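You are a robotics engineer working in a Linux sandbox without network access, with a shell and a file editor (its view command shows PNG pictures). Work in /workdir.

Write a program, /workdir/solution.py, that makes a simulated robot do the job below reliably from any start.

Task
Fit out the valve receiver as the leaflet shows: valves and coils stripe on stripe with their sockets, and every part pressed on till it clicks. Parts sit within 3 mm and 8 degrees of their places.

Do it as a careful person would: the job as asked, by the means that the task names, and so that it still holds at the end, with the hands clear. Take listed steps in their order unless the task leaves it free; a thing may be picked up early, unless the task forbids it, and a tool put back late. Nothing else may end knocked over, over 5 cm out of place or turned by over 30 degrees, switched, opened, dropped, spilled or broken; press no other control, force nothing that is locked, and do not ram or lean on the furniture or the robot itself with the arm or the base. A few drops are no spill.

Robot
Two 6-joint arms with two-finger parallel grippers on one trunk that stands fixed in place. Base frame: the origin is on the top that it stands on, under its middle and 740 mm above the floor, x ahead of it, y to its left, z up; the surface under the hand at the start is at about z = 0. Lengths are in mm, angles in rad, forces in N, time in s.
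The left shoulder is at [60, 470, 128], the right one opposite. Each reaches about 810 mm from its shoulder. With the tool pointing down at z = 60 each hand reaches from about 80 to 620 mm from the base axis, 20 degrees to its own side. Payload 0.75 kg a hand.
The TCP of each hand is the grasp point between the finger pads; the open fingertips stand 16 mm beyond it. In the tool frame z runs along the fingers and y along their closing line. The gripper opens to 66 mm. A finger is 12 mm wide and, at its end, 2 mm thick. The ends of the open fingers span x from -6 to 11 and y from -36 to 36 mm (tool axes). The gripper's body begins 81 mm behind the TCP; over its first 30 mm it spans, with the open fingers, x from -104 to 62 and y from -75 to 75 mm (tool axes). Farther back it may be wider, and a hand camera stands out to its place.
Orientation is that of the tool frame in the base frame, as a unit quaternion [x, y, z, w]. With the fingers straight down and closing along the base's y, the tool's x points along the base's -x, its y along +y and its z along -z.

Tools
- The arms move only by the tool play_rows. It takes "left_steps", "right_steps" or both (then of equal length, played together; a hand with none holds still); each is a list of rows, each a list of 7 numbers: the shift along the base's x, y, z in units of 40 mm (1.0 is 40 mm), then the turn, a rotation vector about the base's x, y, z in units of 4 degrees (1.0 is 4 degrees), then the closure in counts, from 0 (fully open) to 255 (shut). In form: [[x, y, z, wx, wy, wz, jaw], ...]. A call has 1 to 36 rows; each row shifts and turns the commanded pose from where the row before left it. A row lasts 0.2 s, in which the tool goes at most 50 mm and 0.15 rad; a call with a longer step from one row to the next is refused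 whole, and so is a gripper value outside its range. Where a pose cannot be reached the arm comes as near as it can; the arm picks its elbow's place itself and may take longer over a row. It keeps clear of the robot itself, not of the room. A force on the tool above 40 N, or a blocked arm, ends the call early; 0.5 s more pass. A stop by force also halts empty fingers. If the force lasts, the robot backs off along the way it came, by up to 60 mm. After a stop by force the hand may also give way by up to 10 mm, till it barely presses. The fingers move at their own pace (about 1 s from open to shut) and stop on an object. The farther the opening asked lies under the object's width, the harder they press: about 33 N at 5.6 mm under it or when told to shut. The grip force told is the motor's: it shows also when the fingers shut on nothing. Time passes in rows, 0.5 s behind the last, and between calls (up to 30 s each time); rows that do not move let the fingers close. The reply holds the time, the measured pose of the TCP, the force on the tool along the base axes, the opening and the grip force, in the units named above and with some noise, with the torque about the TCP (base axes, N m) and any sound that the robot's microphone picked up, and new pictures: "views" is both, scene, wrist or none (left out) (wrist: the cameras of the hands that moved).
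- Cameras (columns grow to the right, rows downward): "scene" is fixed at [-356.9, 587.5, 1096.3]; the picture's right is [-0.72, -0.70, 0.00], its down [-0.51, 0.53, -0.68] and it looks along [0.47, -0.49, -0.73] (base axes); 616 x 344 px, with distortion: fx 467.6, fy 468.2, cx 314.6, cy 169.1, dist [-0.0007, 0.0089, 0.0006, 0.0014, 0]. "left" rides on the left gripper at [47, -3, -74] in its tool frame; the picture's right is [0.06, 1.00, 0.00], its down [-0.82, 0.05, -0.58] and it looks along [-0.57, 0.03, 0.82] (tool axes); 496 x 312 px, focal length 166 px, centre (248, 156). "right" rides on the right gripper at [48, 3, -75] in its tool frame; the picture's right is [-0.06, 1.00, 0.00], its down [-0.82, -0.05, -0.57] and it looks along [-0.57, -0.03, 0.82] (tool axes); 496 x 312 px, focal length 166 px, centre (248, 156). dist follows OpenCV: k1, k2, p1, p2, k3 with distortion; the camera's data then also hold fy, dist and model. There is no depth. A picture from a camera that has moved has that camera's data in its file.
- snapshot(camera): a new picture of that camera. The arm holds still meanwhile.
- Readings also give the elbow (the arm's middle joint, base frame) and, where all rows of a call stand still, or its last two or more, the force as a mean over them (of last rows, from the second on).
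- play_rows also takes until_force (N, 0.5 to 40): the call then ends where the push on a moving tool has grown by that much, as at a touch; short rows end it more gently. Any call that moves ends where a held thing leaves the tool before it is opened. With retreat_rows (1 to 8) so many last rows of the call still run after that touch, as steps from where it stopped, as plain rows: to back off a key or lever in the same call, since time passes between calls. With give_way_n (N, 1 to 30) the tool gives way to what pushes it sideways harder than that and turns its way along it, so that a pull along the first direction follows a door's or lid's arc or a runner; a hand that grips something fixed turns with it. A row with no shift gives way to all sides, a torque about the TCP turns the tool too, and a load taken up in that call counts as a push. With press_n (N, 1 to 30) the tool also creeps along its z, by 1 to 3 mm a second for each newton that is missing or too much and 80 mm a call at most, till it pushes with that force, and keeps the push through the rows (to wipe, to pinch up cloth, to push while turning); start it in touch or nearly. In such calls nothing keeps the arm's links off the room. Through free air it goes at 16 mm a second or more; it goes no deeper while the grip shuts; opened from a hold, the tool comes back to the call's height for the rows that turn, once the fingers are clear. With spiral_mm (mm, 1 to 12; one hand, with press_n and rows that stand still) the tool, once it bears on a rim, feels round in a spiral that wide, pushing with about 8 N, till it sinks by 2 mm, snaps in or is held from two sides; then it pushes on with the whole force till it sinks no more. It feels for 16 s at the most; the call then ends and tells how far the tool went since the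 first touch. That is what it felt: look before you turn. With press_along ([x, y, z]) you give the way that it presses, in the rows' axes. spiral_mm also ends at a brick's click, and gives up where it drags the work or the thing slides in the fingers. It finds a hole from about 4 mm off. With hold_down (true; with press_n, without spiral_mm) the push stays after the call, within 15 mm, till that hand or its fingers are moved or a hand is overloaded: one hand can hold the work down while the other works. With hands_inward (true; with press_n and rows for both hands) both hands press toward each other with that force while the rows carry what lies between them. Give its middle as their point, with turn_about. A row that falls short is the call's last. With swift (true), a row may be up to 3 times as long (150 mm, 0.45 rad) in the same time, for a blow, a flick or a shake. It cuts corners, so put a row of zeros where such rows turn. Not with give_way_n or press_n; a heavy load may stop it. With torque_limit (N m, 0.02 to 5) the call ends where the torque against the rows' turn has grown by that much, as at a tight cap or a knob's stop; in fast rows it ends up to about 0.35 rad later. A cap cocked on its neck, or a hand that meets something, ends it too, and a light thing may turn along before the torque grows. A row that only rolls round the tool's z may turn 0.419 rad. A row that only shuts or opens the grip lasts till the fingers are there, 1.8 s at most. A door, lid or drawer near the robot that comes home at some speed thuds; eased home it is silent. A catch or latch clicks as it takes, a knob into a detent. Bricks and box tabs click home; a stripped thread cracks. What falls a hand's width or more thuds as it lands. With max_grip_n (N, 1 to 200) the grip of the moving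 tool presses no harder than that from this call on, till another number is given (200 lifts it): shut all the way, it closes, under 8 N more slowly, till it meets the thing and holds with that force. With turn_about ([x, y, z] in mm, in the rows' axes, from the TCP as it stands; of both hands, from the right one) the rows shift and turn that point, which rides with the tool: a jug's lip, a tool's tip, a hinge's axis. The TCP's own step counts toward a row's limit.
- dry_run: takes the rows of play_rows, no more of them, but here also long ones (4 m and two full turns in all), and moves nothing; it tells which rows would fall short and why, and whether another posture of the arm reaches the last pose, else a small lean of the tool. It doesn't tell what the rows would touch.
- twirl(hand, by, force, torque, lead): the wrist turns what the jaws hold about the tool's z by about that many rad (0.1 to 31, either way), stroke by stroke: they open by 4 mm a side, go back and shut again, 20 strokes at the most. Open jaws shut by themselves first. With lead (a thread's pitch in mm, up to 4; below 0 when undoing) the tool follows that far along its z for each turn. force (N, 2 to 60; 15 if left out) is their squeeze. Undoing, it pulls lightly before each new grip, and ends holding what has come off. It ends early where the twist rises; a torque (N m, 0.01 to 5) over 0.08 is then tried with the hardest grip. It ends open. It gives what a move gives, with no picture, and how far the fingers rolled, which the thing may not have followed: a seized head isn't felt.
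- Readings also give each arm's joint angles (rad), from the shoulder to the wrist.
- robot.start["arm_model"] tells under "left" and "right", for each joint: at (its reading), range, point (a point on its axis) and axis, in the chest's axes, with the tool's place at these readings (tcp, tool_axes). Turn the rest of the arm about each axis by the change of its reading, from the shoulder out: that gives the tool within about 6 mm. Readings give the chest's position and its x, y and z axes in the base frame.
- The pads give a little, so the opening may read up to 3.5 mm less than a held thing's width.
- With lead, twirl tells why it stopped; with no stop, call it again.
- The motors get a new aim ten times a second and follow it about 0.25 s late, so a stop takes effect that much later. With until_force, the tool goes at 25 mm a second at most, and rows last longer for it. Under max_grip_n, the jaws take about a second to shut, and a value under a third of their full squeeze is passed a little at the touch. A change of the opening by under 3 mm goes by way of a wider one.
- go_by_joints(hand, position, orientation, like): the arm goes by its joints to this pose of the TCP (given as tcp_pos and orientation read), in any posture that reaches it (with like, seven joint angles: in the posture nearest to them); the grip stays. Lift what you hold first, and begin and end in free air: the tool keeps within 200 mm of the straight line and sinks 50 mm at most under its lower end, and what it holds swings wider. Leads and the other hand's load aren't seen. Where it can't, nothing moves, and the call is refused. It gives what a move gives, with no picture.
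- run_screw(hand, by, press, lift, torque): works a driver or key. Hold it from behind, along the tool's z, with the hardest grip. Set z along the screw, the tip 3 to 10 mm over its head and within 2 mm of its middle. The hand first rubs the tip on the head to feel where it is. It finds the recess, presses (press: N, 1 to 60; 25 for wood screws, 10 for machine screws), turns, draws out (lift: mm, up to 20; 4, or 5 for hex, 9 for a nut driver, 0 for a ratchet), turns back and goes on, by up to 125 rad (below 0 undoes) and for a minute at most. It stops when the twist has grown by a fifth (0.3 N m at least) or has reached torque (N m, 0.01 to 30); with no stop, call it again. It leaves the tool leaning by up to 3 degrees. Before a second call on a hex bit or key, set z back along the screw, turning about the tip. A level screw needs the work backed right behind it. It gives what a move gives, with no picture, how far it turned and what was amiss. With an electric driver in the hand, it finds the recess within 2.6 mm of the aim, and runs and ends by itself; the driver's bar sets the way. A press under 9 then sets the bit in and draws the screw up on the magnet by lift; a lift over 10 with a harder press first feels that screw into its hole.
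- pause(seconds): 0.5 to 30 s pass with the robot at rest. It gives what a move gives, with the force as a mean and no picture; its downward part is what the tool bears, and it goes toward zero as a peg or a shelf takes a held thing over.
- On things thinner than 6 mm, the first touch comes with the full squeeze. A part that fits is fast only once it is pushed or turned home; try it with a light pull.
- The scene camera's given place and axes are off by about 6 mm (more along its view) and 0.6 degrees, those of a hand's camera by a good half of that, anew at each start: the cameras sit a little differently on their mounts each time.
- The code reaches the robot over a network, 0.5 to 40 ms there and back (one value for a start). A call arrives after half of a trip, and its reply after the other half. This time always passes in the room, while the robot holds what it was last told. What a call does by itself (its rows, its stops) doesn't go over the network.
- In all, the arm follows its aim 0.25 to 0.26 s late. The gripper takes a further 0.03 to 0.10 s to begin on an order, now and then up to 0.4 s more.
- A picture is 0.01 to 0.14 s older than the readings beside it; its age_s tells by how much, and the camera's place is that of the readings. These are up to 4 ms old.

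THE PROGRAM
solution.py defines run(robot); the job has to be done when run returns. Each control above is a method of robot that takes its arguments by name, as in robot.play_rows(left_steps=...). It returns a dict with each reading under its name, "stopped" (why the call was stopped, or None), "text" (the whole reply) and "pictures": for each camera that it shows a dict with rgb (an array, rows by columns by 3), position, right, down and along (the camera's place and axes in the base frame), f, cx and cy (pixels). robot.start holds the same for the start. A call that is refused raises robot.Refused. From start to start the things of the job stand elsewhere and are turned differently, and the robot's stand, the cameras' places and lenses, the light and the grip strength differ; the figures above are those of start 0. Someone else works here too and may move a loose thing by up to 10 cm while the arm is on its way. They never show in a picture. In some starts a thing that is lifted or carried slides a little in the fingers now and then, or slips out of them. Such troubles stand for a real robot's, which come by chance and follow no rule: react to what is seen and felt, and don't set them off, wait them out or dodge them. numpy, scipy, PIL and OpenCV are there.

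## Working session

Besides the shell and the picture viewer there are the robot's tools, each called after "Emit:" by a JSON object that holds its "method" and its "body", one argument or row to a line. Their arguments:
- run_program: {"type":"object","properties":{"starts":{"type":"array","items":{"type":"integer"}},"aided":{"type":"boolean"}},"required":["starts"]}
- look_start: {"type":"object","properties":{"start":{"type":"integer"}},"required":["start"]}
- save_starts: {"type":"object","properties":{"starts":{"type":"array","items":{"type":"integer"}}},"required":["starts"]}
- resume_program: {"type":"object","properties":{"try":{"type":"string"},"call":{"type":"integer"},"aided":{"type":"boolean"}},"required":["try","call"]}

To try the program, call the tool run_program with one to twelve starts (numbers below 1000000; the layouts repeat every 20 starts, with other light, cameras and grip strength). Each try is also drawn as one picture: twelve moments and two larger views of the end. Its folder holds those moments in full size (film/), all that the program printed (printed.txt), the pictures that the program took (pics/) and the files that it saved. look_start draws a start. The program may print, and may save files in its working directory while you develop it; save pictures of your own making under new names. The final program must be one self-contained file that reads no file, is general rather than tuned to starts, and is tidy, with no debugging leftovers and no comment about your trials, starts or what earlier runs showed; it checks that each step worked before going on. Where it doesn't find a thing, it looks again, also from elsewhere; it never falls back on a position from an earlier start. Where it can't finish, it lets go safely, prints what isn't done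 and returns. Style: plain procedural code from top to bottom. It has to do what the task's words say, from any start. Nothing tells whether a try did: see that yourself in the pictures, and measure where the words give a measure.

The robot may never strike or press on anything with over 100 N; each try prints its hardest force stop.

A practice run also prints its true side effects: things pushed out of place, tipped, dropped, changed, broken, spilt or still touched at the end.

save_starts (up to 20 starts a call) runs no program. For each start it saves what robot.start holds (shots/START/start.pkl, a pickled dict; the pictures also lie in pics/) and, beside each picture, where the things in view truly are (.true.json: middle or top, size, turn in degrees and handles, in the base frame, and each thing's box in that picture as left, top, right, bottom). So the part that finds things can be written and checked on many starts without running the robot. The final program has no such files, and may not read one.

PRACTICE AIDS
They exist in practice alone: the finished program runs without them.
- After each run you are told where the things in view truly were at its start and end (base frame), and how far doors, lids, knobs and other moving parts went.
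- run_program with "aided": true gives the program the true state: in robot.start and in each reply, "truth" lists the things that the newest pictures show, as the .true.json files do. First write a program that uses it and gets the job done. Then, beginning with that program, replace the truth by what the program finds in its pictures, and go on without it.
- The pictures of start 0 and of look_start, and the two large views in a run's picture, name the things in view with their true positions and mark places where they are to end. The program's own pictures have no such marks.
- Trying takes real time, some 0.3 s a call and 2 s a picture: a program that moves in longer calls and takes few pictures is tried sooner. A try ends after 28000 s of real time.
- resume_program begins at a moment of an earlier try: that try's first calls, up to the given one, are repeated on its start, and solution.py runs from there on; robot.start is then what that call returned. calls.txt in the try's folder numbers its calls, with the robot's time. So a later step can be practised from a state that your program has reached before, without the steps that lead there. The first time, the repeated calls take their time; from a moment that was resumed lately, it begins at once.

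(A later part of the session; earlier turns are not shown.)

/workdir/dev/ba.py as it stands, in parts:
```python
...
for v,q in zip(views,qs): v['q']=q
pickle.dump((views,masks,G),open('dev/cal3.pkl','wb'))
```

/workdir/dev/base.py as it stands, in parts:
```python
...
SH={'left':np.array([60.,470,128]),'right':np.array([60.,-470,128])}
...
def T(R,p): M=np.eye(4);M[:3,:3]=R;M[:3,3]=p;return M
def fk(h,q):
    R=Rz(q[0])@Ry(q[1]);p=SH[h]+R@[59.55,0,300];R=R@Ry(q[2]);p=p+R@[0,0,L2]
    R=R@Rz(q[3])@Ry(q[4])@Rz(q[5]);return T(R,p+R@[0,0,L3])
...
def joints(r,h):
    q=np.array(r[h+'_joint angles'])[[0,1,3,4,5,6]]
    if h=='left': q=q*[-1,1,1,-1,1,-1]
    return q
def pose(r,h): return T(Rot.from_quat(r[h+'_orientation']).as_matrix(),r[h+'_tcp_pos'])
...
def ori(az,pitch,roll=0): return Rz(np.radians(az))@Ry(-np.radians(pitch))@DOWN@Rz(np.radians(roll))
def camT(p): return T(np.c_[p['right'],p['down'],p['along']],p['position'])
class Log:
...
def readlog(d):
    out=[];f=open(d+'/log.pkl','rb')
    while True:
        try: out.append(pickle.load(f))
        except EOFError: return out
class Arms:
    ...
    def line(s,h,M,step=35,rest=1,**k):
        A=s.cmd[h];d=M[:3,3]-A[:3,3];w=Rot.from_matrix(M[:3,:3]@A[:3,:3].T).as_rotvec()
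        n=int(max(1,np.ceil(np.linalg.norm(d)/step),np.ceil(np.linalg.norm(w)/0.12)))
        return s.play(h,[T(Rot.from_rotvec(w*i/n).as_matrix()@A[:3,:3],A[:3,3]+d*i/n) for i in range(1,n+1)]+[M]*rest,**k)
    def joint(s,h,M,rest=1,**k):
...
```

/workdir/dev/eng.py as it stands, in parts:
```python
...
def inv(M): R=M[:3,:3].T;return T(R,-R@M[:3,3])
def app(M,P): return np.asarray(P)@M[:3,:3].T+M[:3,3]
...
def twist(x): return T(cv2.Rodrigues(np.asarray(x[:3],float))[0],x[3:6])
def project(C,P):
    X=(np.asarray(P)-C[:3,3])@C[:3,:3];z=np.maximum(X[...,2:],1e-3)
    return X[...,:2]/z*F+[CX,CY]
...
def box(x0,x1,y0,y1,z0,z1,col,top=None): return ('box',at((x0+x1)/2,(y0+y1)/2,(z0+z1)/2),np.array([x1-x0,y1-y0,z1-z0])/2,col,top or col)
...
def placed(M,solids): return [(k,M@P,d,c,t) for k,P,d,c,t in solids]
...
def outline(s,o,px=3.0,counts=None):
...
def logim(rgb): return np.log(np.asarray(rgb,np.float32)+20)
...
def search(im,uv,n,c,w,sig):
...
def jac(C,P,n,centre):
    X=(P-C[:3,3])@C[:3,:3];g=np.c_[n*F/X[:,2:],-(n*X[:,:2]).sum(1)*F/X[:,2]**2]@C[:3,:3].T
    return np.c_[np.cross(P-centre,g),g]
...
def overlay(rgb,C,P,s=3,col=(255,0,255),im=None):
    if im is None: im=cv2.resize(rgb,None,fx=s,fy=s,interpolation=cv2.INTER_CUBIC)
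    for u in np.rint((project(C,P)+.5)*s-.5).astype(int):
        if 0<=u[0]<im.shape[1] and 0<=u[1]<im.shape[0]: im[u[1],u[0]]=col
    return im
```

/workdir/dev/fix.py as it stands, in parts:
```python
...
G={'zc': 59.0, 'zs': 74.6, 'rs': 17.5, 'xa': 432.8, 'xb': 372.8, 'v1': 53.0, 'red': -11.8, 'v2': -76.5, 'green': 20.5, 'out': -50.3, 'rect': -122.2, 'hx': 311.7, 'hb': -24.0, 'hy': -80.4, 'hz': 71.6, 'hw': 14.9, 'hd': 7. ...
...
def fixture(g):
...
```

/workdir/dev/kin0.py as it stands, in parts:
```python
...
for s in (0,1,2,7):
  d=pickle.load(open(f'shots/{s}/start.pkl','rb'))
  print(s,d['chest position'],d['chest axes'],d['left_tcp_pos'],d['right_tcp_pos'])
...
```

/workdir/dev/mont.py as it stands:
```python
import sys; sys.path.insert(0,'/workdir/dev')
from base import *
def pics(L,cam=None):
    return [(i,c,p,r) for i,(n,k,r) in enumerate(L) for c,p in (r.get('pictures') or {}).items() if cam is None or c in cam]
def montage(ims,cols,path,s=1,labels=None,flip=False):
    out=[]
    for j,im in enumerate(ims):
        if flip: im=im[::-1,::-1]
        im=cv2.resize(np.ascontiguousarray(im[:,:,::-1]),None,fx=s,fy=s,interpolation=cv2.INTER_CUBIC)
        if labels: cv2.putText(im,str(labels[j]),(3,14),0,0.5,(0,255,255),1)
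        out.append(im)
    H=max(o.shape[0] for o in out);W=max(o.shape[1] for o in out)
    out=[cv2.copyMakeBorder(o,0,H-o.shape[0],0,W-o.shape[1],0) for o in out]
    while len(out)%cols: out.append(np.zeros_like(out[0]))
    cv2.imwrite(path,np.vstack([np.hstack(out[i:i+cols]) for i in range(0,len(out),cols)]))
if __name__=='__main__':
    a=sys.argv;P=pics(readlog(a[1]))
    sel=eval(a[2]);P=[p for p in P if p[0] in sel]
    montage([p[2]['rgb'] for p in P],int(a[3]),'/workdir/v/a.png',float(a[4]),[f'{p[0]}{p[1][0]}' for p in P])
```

```bash
cd /workdir; cat > solution.py <<'E'
import sys; sys.path.insert(0,'/workdir/dev')
from base import *
def run(robot):
    robot=Log(robot);A=Arms(robot)
    A.joint('left',T(ori(-20,0),[280,330,280]))
    for h,s in(('right',1),('left',-1)):
        for az,pi,ro,p in((10,0,0,[330,-150*s-60,220]),(60,25,0,[380,-80,200]),(0,30,10,[350,-60*s-40,190]),(50,10,-90,[330,-120*s-40,230]),(50,0,90,[330,-150*s-60,200]),(80,10,0,[350,-150*s-60,170])):
            A.joint(h,T(ori(s*az,pi,ro*s),p),views='wrist')
        A.joint(h,T(ori(-s*20,35),[480,-s*400,250]) if h=='right' else T(ori(-60,-10),[120,180,220]))
        for j in(0,60,120,180,255,0):
            A.jaw[h]=j;A.line(h,A.cmd[h],rest=6,views='wrist')
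        A.joint(h,T(ori(s*20,0),[280,-s*330,280]))
    for ro in(0,-45,-90,-180+10):
        A.joint('left',T(ori(-60,0,ro),[290,70,230]))
        A.joint('right',T(ori(80,50),[270,-70,260]),views='both')
        if ro==0:
            A.joint('right',T(ori(80,75),[270,-70,200]),views='both')
            A.joint('right',T(ori(80,75,90),[270,-70,200]),views='both')
E
```

```text
(no output)
```

Emit:
{"method": "run_program", "body": {
  "starts": [2]
}}

```text
start 2: the program ran to its end; ended at 99 s after 38 calls; force stops 0; side effects: none; picture: runs/004_start2/film.png
truly, at the start (base frame, mm): small valve middle [305.0, 188.0, 24.0], turned 71.0 degrees; small valve middle [227.0, 119.0, 24.0], turned 104.0 degrees; tall valve middle [512.0, -55.0, 30.0], turned 97.0 degrees; black metal valve middle [176.0, -136.0, 42.0], turned -115.0 degrees; red coil middle [236.0, -180.0, 24.0], turned -88.0 degrees; green coil middle [420.0, -402.0, 16.0], turned 15.0 degrees; blue crystal middle [247.0, -80.0, 14.0], turned -46.0 degrees; screening can middle [472.0, 191.0, 56.0], turned -90.0 degrees; fluted knob middle [230.0, 54.0, 20.0], turned 1.0 degrees; screening can middle [406.0, 127.0, 56.0], turned 66.0 degrees; fluted knob middle [197.0, 221.0, 15.0], turned 13.0 degrees; receiver chassis middle [374.0, -64.0, 65.0], turned -90.0 degrees; blue work board middle [374.0, -64.0, 13.0], turned -90.0 degrees; receiver leaflet middle [656.0, -56.0, 133.0], turned -89.0 degrees; orange t-shirt middle [278.0, 398.0, 51.0], its own corners (two of the hem, then the upper outer ends) [[279.0, 484.0, 1.0], [250.0, 446.0, 2.0], [187.0, 320.0, 1.0], [207.0, 464.0, 1.0]], the middle of its top edge [241.0, 344.0, 77.0], 11% lying open; folded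 blue t-shirt middle [582.0, 387.0, 29.0], turned -89.0 degrees
truly, at the end (base frame, mm): small valve middle [305.0, 188.0, 24.0], turned 71.0 degrees; small valve middle [227.0, 119.0, 24.0], turned 104.0 degrees; tall valve middle [512.0, -55.0, 30.0], turned 97.0 degrees; black metal valve middle [176.0, -136.0, 42.0], turned -115.0 degrees; red coil middle [236.0, -180.0, 24.0], turned -88.0 degrees; green coil middle [420.0, -402.0, 16.0], turned 15.0 degrees; blue crystal middle [247.0, -80.0, 14.0], turned -46.0 degrees; screening can middle [472.0, 191.0, 56.0], turned -90.0 degrees; fluted knob middle [230.0, 54.0, 20.0], turned 1.0 degrees; screening can middle [406.0, 127.0, 56.0], turned 66.0 degrees; fluted knob middle [197.0, 221.0, 15.0], turned 13.0 degrees; receiver chassis middle [374.0, -64.0, 65.0], turned -90.0 degrees; blue work board middle [374.0, -64.0, 13.0], turned -90.0 degrees; orange t-shirt middle [278.0, 398.0, 51.0], its own corners (two of the hem, then the upper outer ends) [[279.0, 484.0, 1.0], [250.0, 446.0, 2.0], [187.0, 320.0, 1.0], [207.0, 464.0, 1.0]], the middle of its top edge [241.0, 344.0, 77.0], 11% lying open; receiver leaflet middle [656.0, -56.0, 133.0], turned -89.0 degrees
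no ik [380. -80. 200.]
```

```bash
cd /workdir; cat runs/004*/printed.txt; python3 - <<'E'
import sys; sys.path.insert(0,'dev')
from mont import *
L=readlog('runs/004_start2');P=pics(L,['left','right'])
print([(p[0],p[1][0],p[3][p[1]+'_gripper_width']) for p in P])
Q=[p for p in P if p[1]=='right']
montage([p[2]['rgb'] for p in Q[7:12:2]+Q[-6:]],3,'v/a.png',1.25,[p[0] for p in Q[7:12:2]+Q[-6:]])
E
```

```text
no ik [380. -80. 200.]
[(0, 'r', 65.7), (0, 'l', 66.3), (2, 'r', 65.7), (3, 'r', 65.7), (4, 'r', 65.7), (5, 'r', 65.7), (6, 'r', 65.7), (7, 'r', 65.7), (9, 'r', 65.7), (10, 'r', 50.1), (11, 'r', 34.8), (12, 'r', 18.9), (13, 'r', 0.1), (14, 'r', 66.3), (16, 'l', 66.3), (17, 'l', 66.3), (18, 'l', 66.3), (19, 'l', 66.3), (20, 'l', 66.3), (22, 'l', 66.3), (23, 'l', 49.9), (24, 'l', 34.9), (25, 'l', 19.0), (26, 'l', 0.0), (27, 'l', 66.2), (30, 'r', 66.3), (31, 'r', 66.3), (32, 'r', 66.3), (34, 'r', 66.3), (36, 'r', 66.3), (38, 'r', 66.3)]
```

View /workdir/v/a.png

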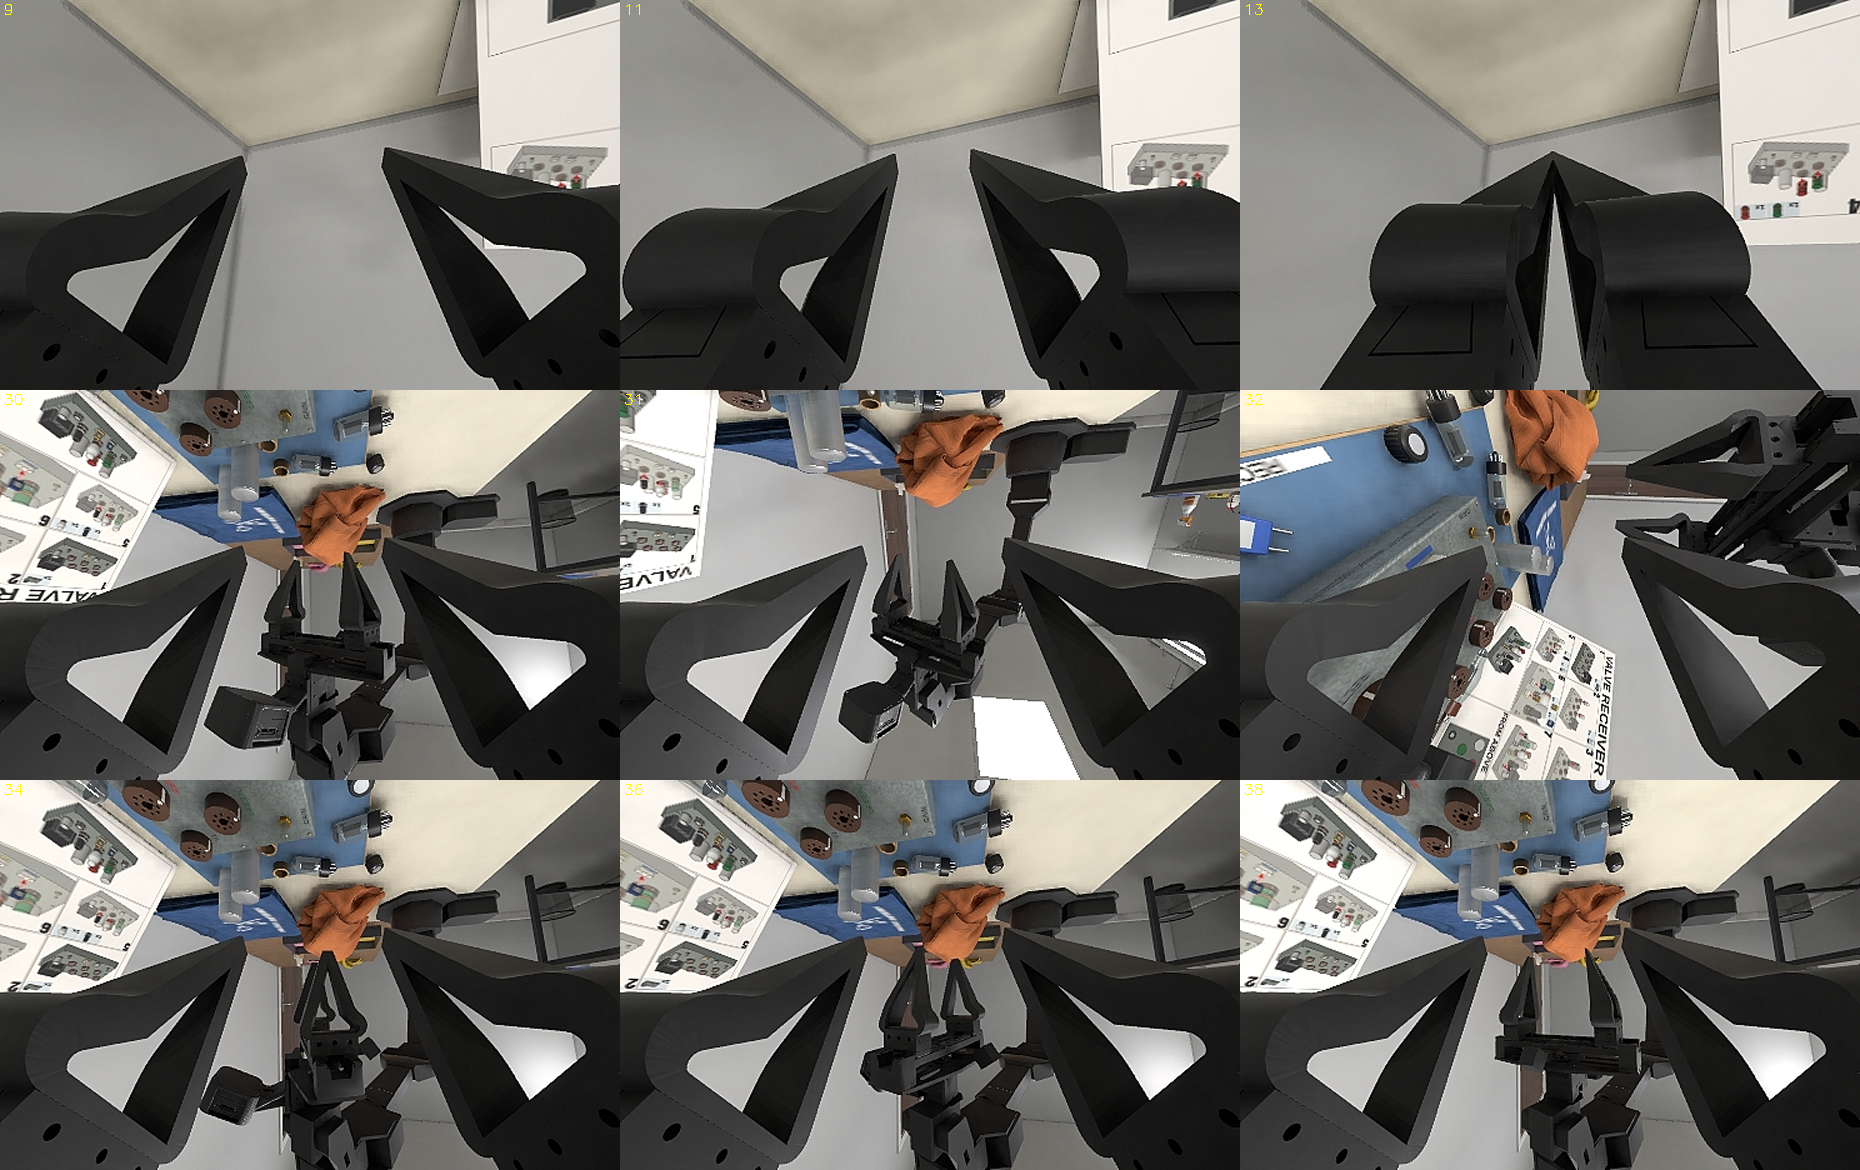

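```bash
cd /workdir; python3 - <<'E'
import sys; sys.path.insert(0,'dev')
from mont import *
L=readlog('runs/004_start2')
def g(i,h='right'):
    im=(255*(L[i][2]['pictures'][h]['rgb']/255.)**.55).astype(np.uint8)
    im=cv2.resize(im[100:,:,::-1],None,fx=3.5,fy=3.5,interpolation=cv2.INTER_CUBIC)
    for x in range(0,496,20):
        for y in range(100,312,20): cv2.circle(im,(int((x+.5)*3.5),int((y-100+.5)*3.5)),1,(0,0,255) if x%100 and y%100 else (0,255,255),-1)
    return im
cv2.imwrite('v/a.png',np.vstack([g(9),g(12)]))
E
```

```text
(no output)
```

View /workdir/v/a.png

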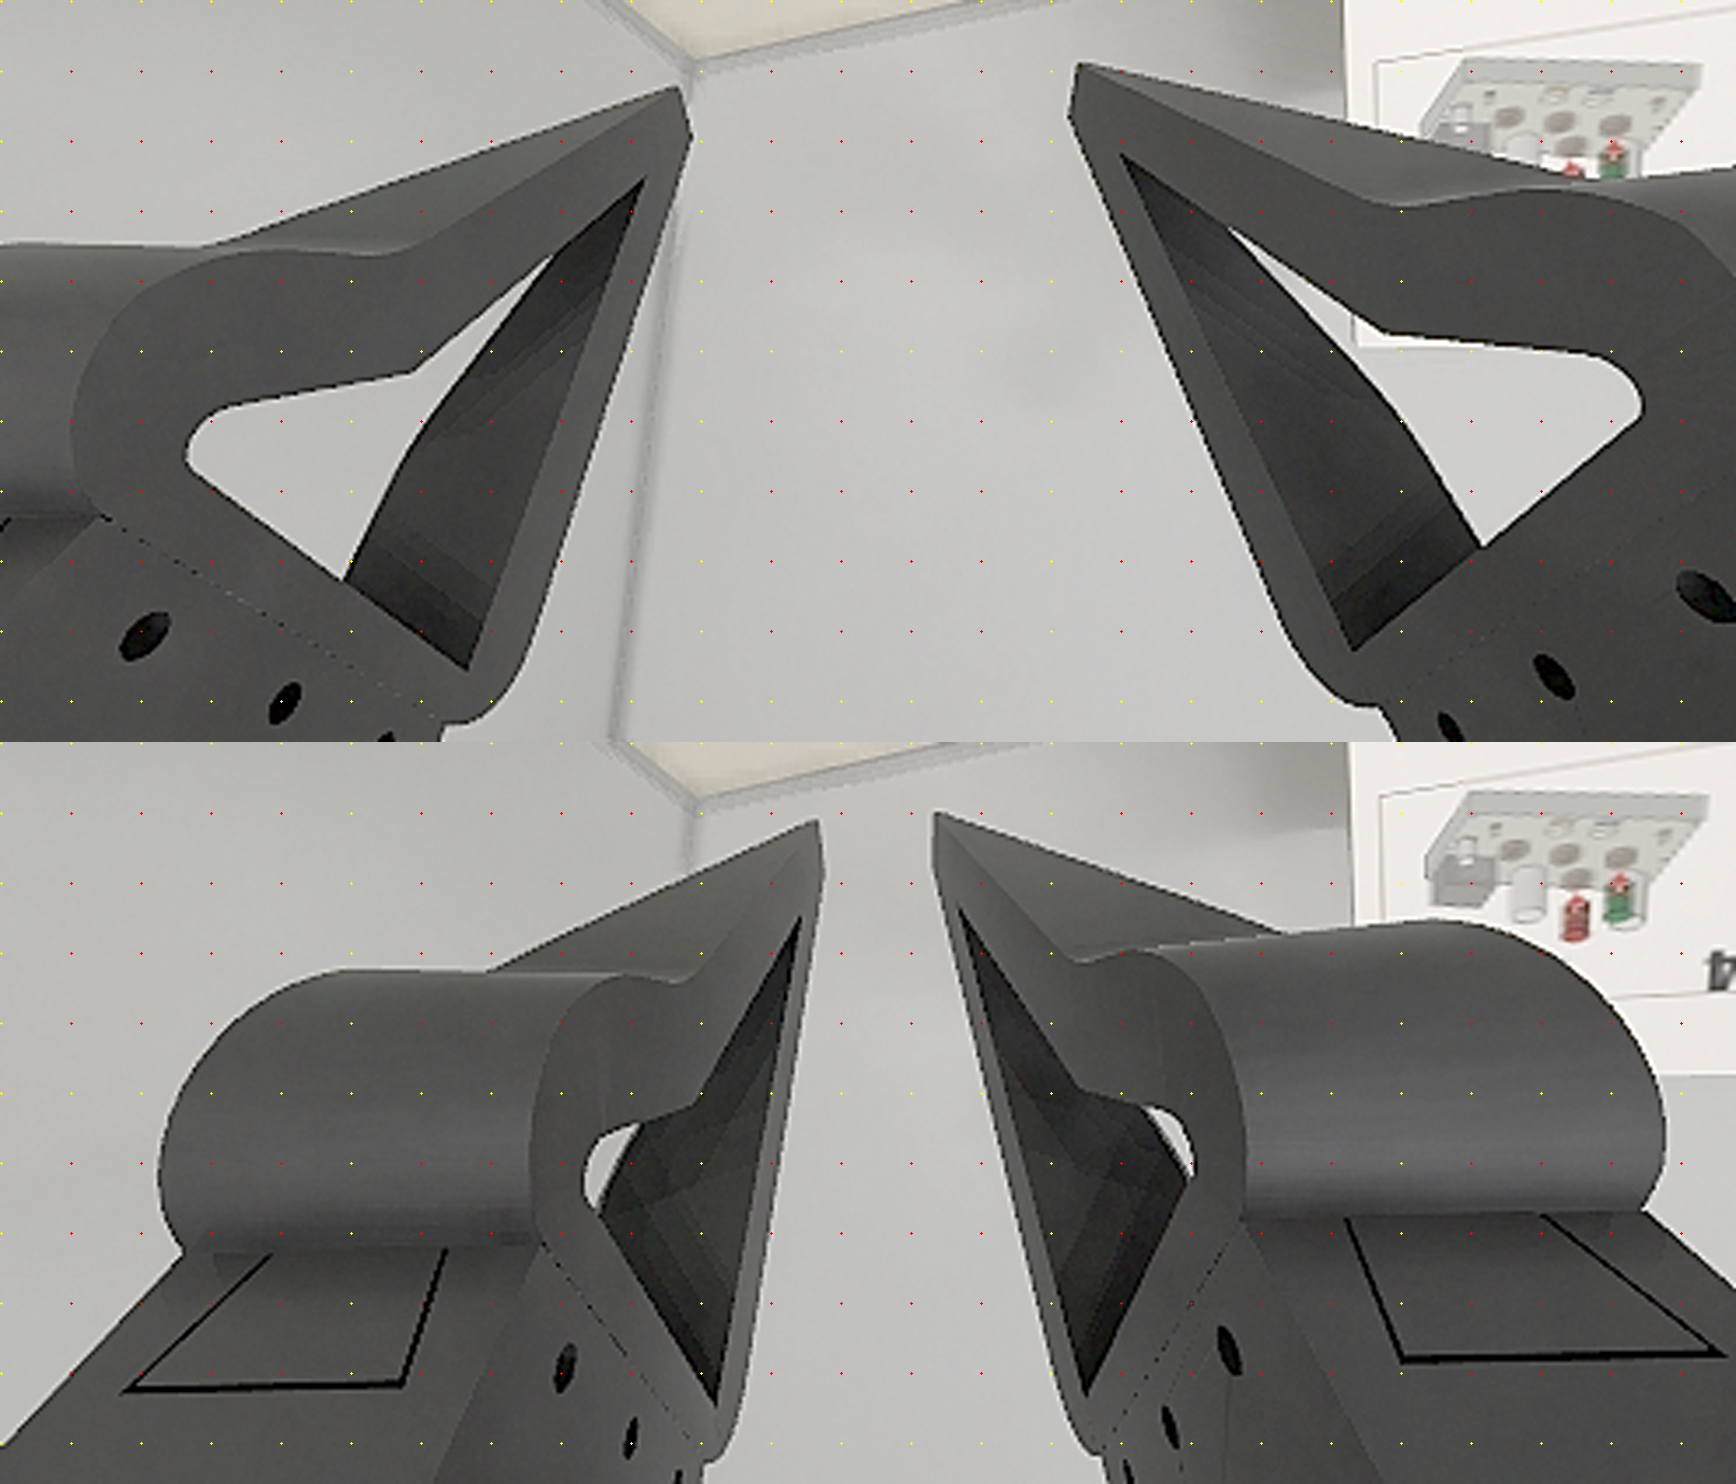

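```bash
cd /workdir; cat > dev/fing.py <<'E'
import sys; sys.path.insert(0,'dev')
from fix import *
from mont import *
from scipy.optimize import least_squares
L=readlog('runs/004_start2')
V={'A':[(678,87),(1079,63),(818,820),(937,812)],'B':[(693,137),(1068,118),(825,875),(932,870)],'C':[(414,371),(1386,333),(693,1104),(1080,1088)],'D':[(643,179),(1120,152),(800,915),(960,907)],
'E':[(468,670),(1354,652),(717,1404),(1086,1397)],'F':[(443,725),(1378,706),(704,1463),(1103,1455)],'G':[(105,517),None,(540,1243),(1242,1219)],'H':[None,None,(184,1252),(1644,1211)],
'K':[(385,255),(1405,207),(680,982),(1085,963)],'W':[(185,457),(1643,404),(583,1187),(1195,1160)],'W2':[(230,406),(1588,353),(605,1133),(1160,1107)],'X':[(345,578),(1482,547),(597,1213),(1187,1182)],'T':[(290,250),(1540,188),(630,976),(1140,950)],'U':[(72,430),None,(530,1170),(1246,1140)],'V':[None,None,(345,968),(1440,918)],'Y':[None,None,(159,1178),(1665,1130)],'Z':[(530,645),(1285,630),(738,1415),(1068,1400)]}
r=L[9][2];m0=inv(pose(r,'right'))@camT(r['pictures']['right']);names=list(V)
def res(x):
    C=m0@twist(x[:6]);P=dict(zip(names,x[6:].reshape(-1,3)));o=[]
    for n in names:
        for k,u in enumerate(V[n]):
            if u is None or (n=='X' and k>1): continue
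            w=(66.,19.)[k//2];p=(P[n]+[0,w/2,0])*[1,(-1,1)[k%2],1]
            o.append((project(C,p)-((np.array(u)+.5-[0,742*(k//2)])/3.5-.5+[0,100]))*(1 if n in 'ABCDEFG' else .2))
    o+=[x[:1]*300,[(P['A'][2]-16)*2,(P['A'][0]+P['B'][0]-5)*2],[P['H'][0]-P['G'][0],P['H'][2]-P['G'][2],P['V'][0]-P['T'][0],P['V'][2]-P['T'][2],P['Y'][0]-P['U'][0],P['Y'][2]-P['U'][2],(P['X'][2]-P['E'][2])]]
    return np.concatenate(o)
s=least_squares(res,np.r_[np.zeros(6),np.tile([10,5,-30],len(names))]);print(np.abs(s.fun).max(),np.degrees(s.x[:3]),s.x[3:6],'cam',(m0@twist(s.x[:6]))[:3,3])
for n,p in zip(names,s.x[6:].reshape(-1,3)): print(n,p.round(1),end='; ')
E
python3 dev/fing.py
```

```text
1.0843166798208301 [ 0.    0.14 -0.1 ] [-3.16  1.69  0.95] cam [ 46.68   0.76 -74.75]
A [ 7.4  0.4 16. ]; B [-2.4 -0.1 15.2]; C [  9.4   6.1 -43.9]; D [ 0.6  2.3 -2. ]; E [-18.4   7.3 -55.8]; F [-20.1   8.  -59.4]; G [ 17.6   8.3 -59.3]; H [ 17.6  27.4 -59.3]; K [ 18.9   6.  -40. ]; W [ 17.3   7.5 -55.9]; W2 [ 18.3   6.8 -53.1]; X [  1.1   7.8 -55.8]; T [ 24.3   6.8 -45.4]; U [ 22.2   7.7 -57.8]; V [ 24.8  25.3 -45. ]; Y [ 22.1  26.7 -57.9]; Z [-31.7   8.8 -51.2]; 
```

```bash
cd /workdir; cat > dev/fing2.py <<'E'
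import sys; sys.path.insert(0,'dev')
from fix import *
from mont import *
# finger rim segments (finger on the +y side), oriented so that the finger lies on a known side
SEG=np.array([[[-2.4,0,15.2],[7.4,.4,16]],[[7.4,2,16],[19,22,-40]],[[24.5,9,-45],[24.5,25,-45]],[[-21,7.5,-52],[-2.4,0,15.2]],[[8,5,-32],[9.4,6.1,-43.9]],[[9.4,6.1,-43.9],[18.3,6.8,-53.1]],[[17.3,7.5,-55.9],[1.1,7.8,-55.8]]])
SPAN=np.array([[.15,.85],[.05,.6],[.1,.9],[.1,.95],[.3,.9],[.1,.9],[.15,.85]])
def pts(SEG,w):
    t=SPAN[:,:1]+(SPAN[:,1:]-SPAN[:,:1])*np.linspace(0,1,12);P=(SEG[:,:1]+t[...,None]*(SEG[:,1:]-SEG[:,:1])).reshape(-1,3)+[0,w/2,0]
    D=np.repeat(SEG[:,1]-SEG[:,0],12,0);return np.vstack([P,P*[1,-1,1]]),np.vstack([D,-D*[1,-1,1]])
SG=np.tile(np.repeat([1,1,1,1,-1,-1,-1],12),2)
def match(im,C,w,win):
    P,D=pts(SEG,w);uv=project(C,P);t=project(C,P+D*.01)-uv;n=np.c_[t[:,1],-t[:,0]]/np.linalg.norm(t,axis=1)[:,None]
    n[np.tile(np.repeat([0,0,0,0,1,1,1],12),2)>0]*=-1
    off,q=search(im,uv,n,np.full((len(P),3),.7),win,win);q=q*((uv>2).all(1)&(uv<[W-3,H-3]).all(1))
    if w<45: q[np.tile(np.repeat([0,0,0,0,1,1,1],12),2)>0]=0
    return P,n,off,q
def fit(ims,C):
    for win in(24,16,10,6,4,2):
        A=np.diag([1e3]*3+[.05]*3);M=[match(im,C,w,win) for im,w in ims];J=np.vstack([-jac(C,m[0],m[1],C[:3,3]) for m in M]);off=np.concatenate([m[2] for m in M]);q=np.concatenate([m[3] for m in M]);x=np.zeros(6)
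        for k in range(5):
            wt=q/(1+((off-J@x)/(win*.3))**2)**2;x=np.linalg.solve(J.T@(J*wt[:,None])+A,J.T@(wt*off))
        C=T(cv2.Rodrigues(x[:3])[0]@C[:3,:3],C[:3,3]+x[3:])
    return C,wt.mean()
L=readlog('runs/004_start2');G=[]
for h,ii in(('right',(9,10,11,12)),('left',(22,23,24,25))):
    r=L[ii[0]][2];G.append(dict(h=h,s='f',ims=[(logim(L[i][2]['pictures'][h]['rgb']),w) for i,w in zip(ii,(66,50,34.8,19))],m0=inv(pose(r,h))@camT(r['pictures'][h])))
views,_,_=pickle.load(open('dev/cal3.pkl','rb'))
for s in range(3):
    for h in SH:
        V=[v for v in views if v['s']==s and v['h']==h];G.append(dict(h=h,s=s,ims=[(logim(v['rgb']),66) for v in V[1:9]],m0=inv(pose(V[1]['r'],h))@V[1]['C0']))
for g in G: g['C'],g['q']=fit(g['ims'],g['m0'])
S0=SEG.copy()
for win in(8,6,4,3,2,2,2):
    Hs=np.eye(42)*.3;bs=(S0-SEG).ravel()*.03;st=[]
    for g in G:
        C=g['C'];Jc=[];Jg=[];off=[];q=[]
        for im,w in g['ims']:
            P,n,o,qq=match(im,C,w,win);j=jac(C,P,n,C[:3,3]);Jc.append(-j);off.append(o);q.append(qq*(3 if g['s']=='f' else 1))
            Jg.append(np.array([((pts(SEG+d.reshape(SEG.shape),w)[0]-P)*j[:,3:]).sum(1) for d in np.eye(42)]).T)
        Jc,Jg,off,q=np.vstack(Jc),np.vstack(Jg),np.concatenate(off),np.concatenate(q);wt=q/(1+(off/(win*.4))**2)**2;g['q']=wt.mean()
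        A=Jc.T@(Jc*wt[:,None])+np.eye(6)*1e-3;B=Jc.T@(Jg*wt[:,None]);a=Jc.T@(wt*off)
        Hs+=Jg.T@(Jg*wt[:,None])-B.T@np.linalg.solve(A,B);bs+=Jg.T@(wt*off)-B.T@np.linalg.solve(A,a);st.append((A,B,a))
    x=np.linalg.solve(Hs,bs);SEG+=x.reshape(SEG.shape)
    for g,(A,B,a) in zip(G,st):
        y=np.linalg.solve(A,a-B@x);C=g['C'];g['C']=T(cv2.Rodrigues(y[:3])[0]@C[:3,:3],C[:3,3]+y[3:])
print(SEG.round(1).tolist())
for g in G:
    e=inv(g['m0'])@g['C'];print(g['s'],g['h'],round(g['q'],2),np.degrees(Rot.from_matrix(e[:3,:3]).as_rotvec()),e[:3,3],'pos',g['C'][:3,3])
out=[]
for s in range(3,20):
    d=pickle.load(open(f'shots/{s}/start.pkl','rb'))
    for h in SH:
        m0=inv(pose(d,h))@camT(d['pictures'][h]);C,q=fit([(logim(d['pictures'][h]['rgb']),66)],m0);e=inv(m0)@C;out.append(np.r_[q,np.degrees(Rot.from_matrix(e[:3,:3]).as_rotvec()),e[:3,3]])
out=np.array(out);print(out.mean(0),out.std(0),np.sort(out[:,0])[:6])
montage([overlay((np.exp(g['ims'][k][0])-20).clip(0,255).astype(np.uint8),g['C'],pts(SEG,g['ims'][k][1])[0],2,(255,255,0)) for g,k in((G[0],0),(G[1],2),(G[2],0),(G[5],1))],2,'v/a.png',.7)
E
python3 dev/fing2.py
```

```text
[[[-2.3, -0.0, 14.5], [7.5, 0.1, 15.1]], [[7.1, 2.1, 16.0], [19.7, 24.4, -39.0]], [[24.5, 8.9, -44.4], [25.9, 25.0, -44.5]], [[-24.4, 6.5, -51.2], [-2.1, -0.0, 15.1]], [[7.5, 5.6, -32.1], [10.4, 6.1, -43.8]], [[9.7, 6.7, -43.6], [18.7, 7.5, -52.7]], [[17.3, 7.7, -56.6], [1.1, 7.3, -57.1]]]
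f right 1.89 [-1.34  0.27 -0.02] [-3.36 -0.12 -0.1 ] pos [ 48.78   0.68 -74.57]
f left 1.95 [-1.16 -0.13  0.48] [0.28 3.46 0.48] pos [ 45.62  -2.71 -75.8 ]
0 left 0.32 [ 0.94 -0.95  0.22] [ 3.71 -1.4  -7.1 ] pos [ 53.25  -0.1  -78.45]
0 right 0.71 [-0.94  0.31  0.21] [ 1.19 -3.85 -2.85] pos [ 51.85   5.29 -75.02]
1 left 0.7 [-1.03 -0.51 -0.16] [ 0.57 -4.96 -4.97] pos [ 55.32  -2.03 -75.8 ]
1 right 0.68 [-1.11 -0.1  -0.38] [3.32 1.3  2.82] pos [ 44.38   5.03 -72.46]
2 left 0.75 [-1.31 -0.14  0.42] [-0.54  3.02  0.96] pos [ 45.61  -2.64 -75.77]
2 right 0.77 [-1.35  0.19  0.06] [-1.77 -0.78 -1.12] pos [ 48.76   0.75 -74.57]
[ 0.65 -0.99 -0.16 -0.06  0.73 -0.24 -0.17] [0.06 0.26 0.37 0.26 2.69 2.11 4.01] [0.5  0.51 0.56 0.56 0.58 0.58]
```

```bash
cd /workdir; cat > dev/fing3.py <<'E'
import sys; sys.path.insert(0,'dev')
from fix import *
from mont import *
SEG=np.array([[[-2.3, -0.0, 14.5], [7.5, 0.1, 15.1]], [[7.1, 2.1, 16.0], [19.7, 24.4, -39.0]], [[24.5, 8.9, -44.4], [25.9, 25.0, -44.5]], [[-24.4, 6.5, -51.2], [-2.1, -0.0, 15.1]], [[7.5, 5.6, -32.1], [10.4, 6.1, -43.8]], [[9.7, 6.7, -43.6], [18.7, 7.5, -52.7]], [[17.3, 7.7, -56.6], [1.1, 7.3, -57.1]]])
m0=T(np.c_[[0,1,0],[-.819,0,-.574],[-.574,0,.819]],[48.3,0,-74.4])
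print(app(m0@inv(twist([np.radians(-.95),0,0,0,-.24,-.2]))@inv(m0),SEG).round(1).tolist())
L=readlog('runs/004_start2');G=pickle.load(open('dev/cal3.pkl','rb'))[2];S=fixture(G)
from eng import box
def B(*a): return box(*a,(0,0,0))
body=[B(-30,28,-72,72,-105,-81),B(36,62,-15,15,-95,-68),B(-104,-55,-22,22,-140,-92),B(-35,35,-35,35,-230,-105),B(-22,27,41,60,-81,-40),B(-22,27,-60,-41,-81,-40)]
ims=[]
for i in(34,36,38):
    r=L[i][2];q=joints(r,'right');C=T(np.eye(3),[0,0,0])
    def true(h,off,b): return T(np.eye(3),SH[h])@twist(np.r_[np.radians(b[:3]),b[3:]])@T(np.eye(3),-SH[h])@fk(h,joints(r,h)+np.radians(off))
    mt=inv(pose(r,'right'))@camT(r['pictures']['right'])
    C=true('right',[.9,.3,-.5,-3.4,-.9,0],[.3,.3,0,-2.4,2.7,4.3])@mt@twist(np.r_[np.radians([-.3,-.2,.3]),-1.2,-.7,-1.6])
    M=true('left',[.2,1.2,-.6,-.7,-1.6,3.9],[-.7,-.5,0,-4.6,2.5,4.6])
    im=(255*(r['pictures']['right']['rgb']/255.)**.6).astype(np.uint8)
    ims.append(overlay(im,C,np.vstack([outline(s,C[:3,3],1,40)[0] for s in placed(M,body)]),3.5,(255,255,0))[430:,500:1150])
montage(ims,3,'v/a.png')
E
python3 dev/fing3.py
```

```text
[[[-1.1, 0.0, 15.4], [8.7, 0.1, 15.8]], [[8.3, 2.1, 16.7], [20.0, 24.4, -38.5]], [[24.7, 8.9, -44.0], [26.1, 25.0, -44.1]], [[-24.3, 6.5, -50.0], [-0.9, 0.0, 16.0]], [[7.9, 5.6, -31.4], [10.6, 6.1, -43.1]], [[9.9, 6.7, -42.9], [18.7, 7.5, -52.2]], [[17.3, 7.7, -56.1], [1.1, 7.3, -56.3]]]
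```

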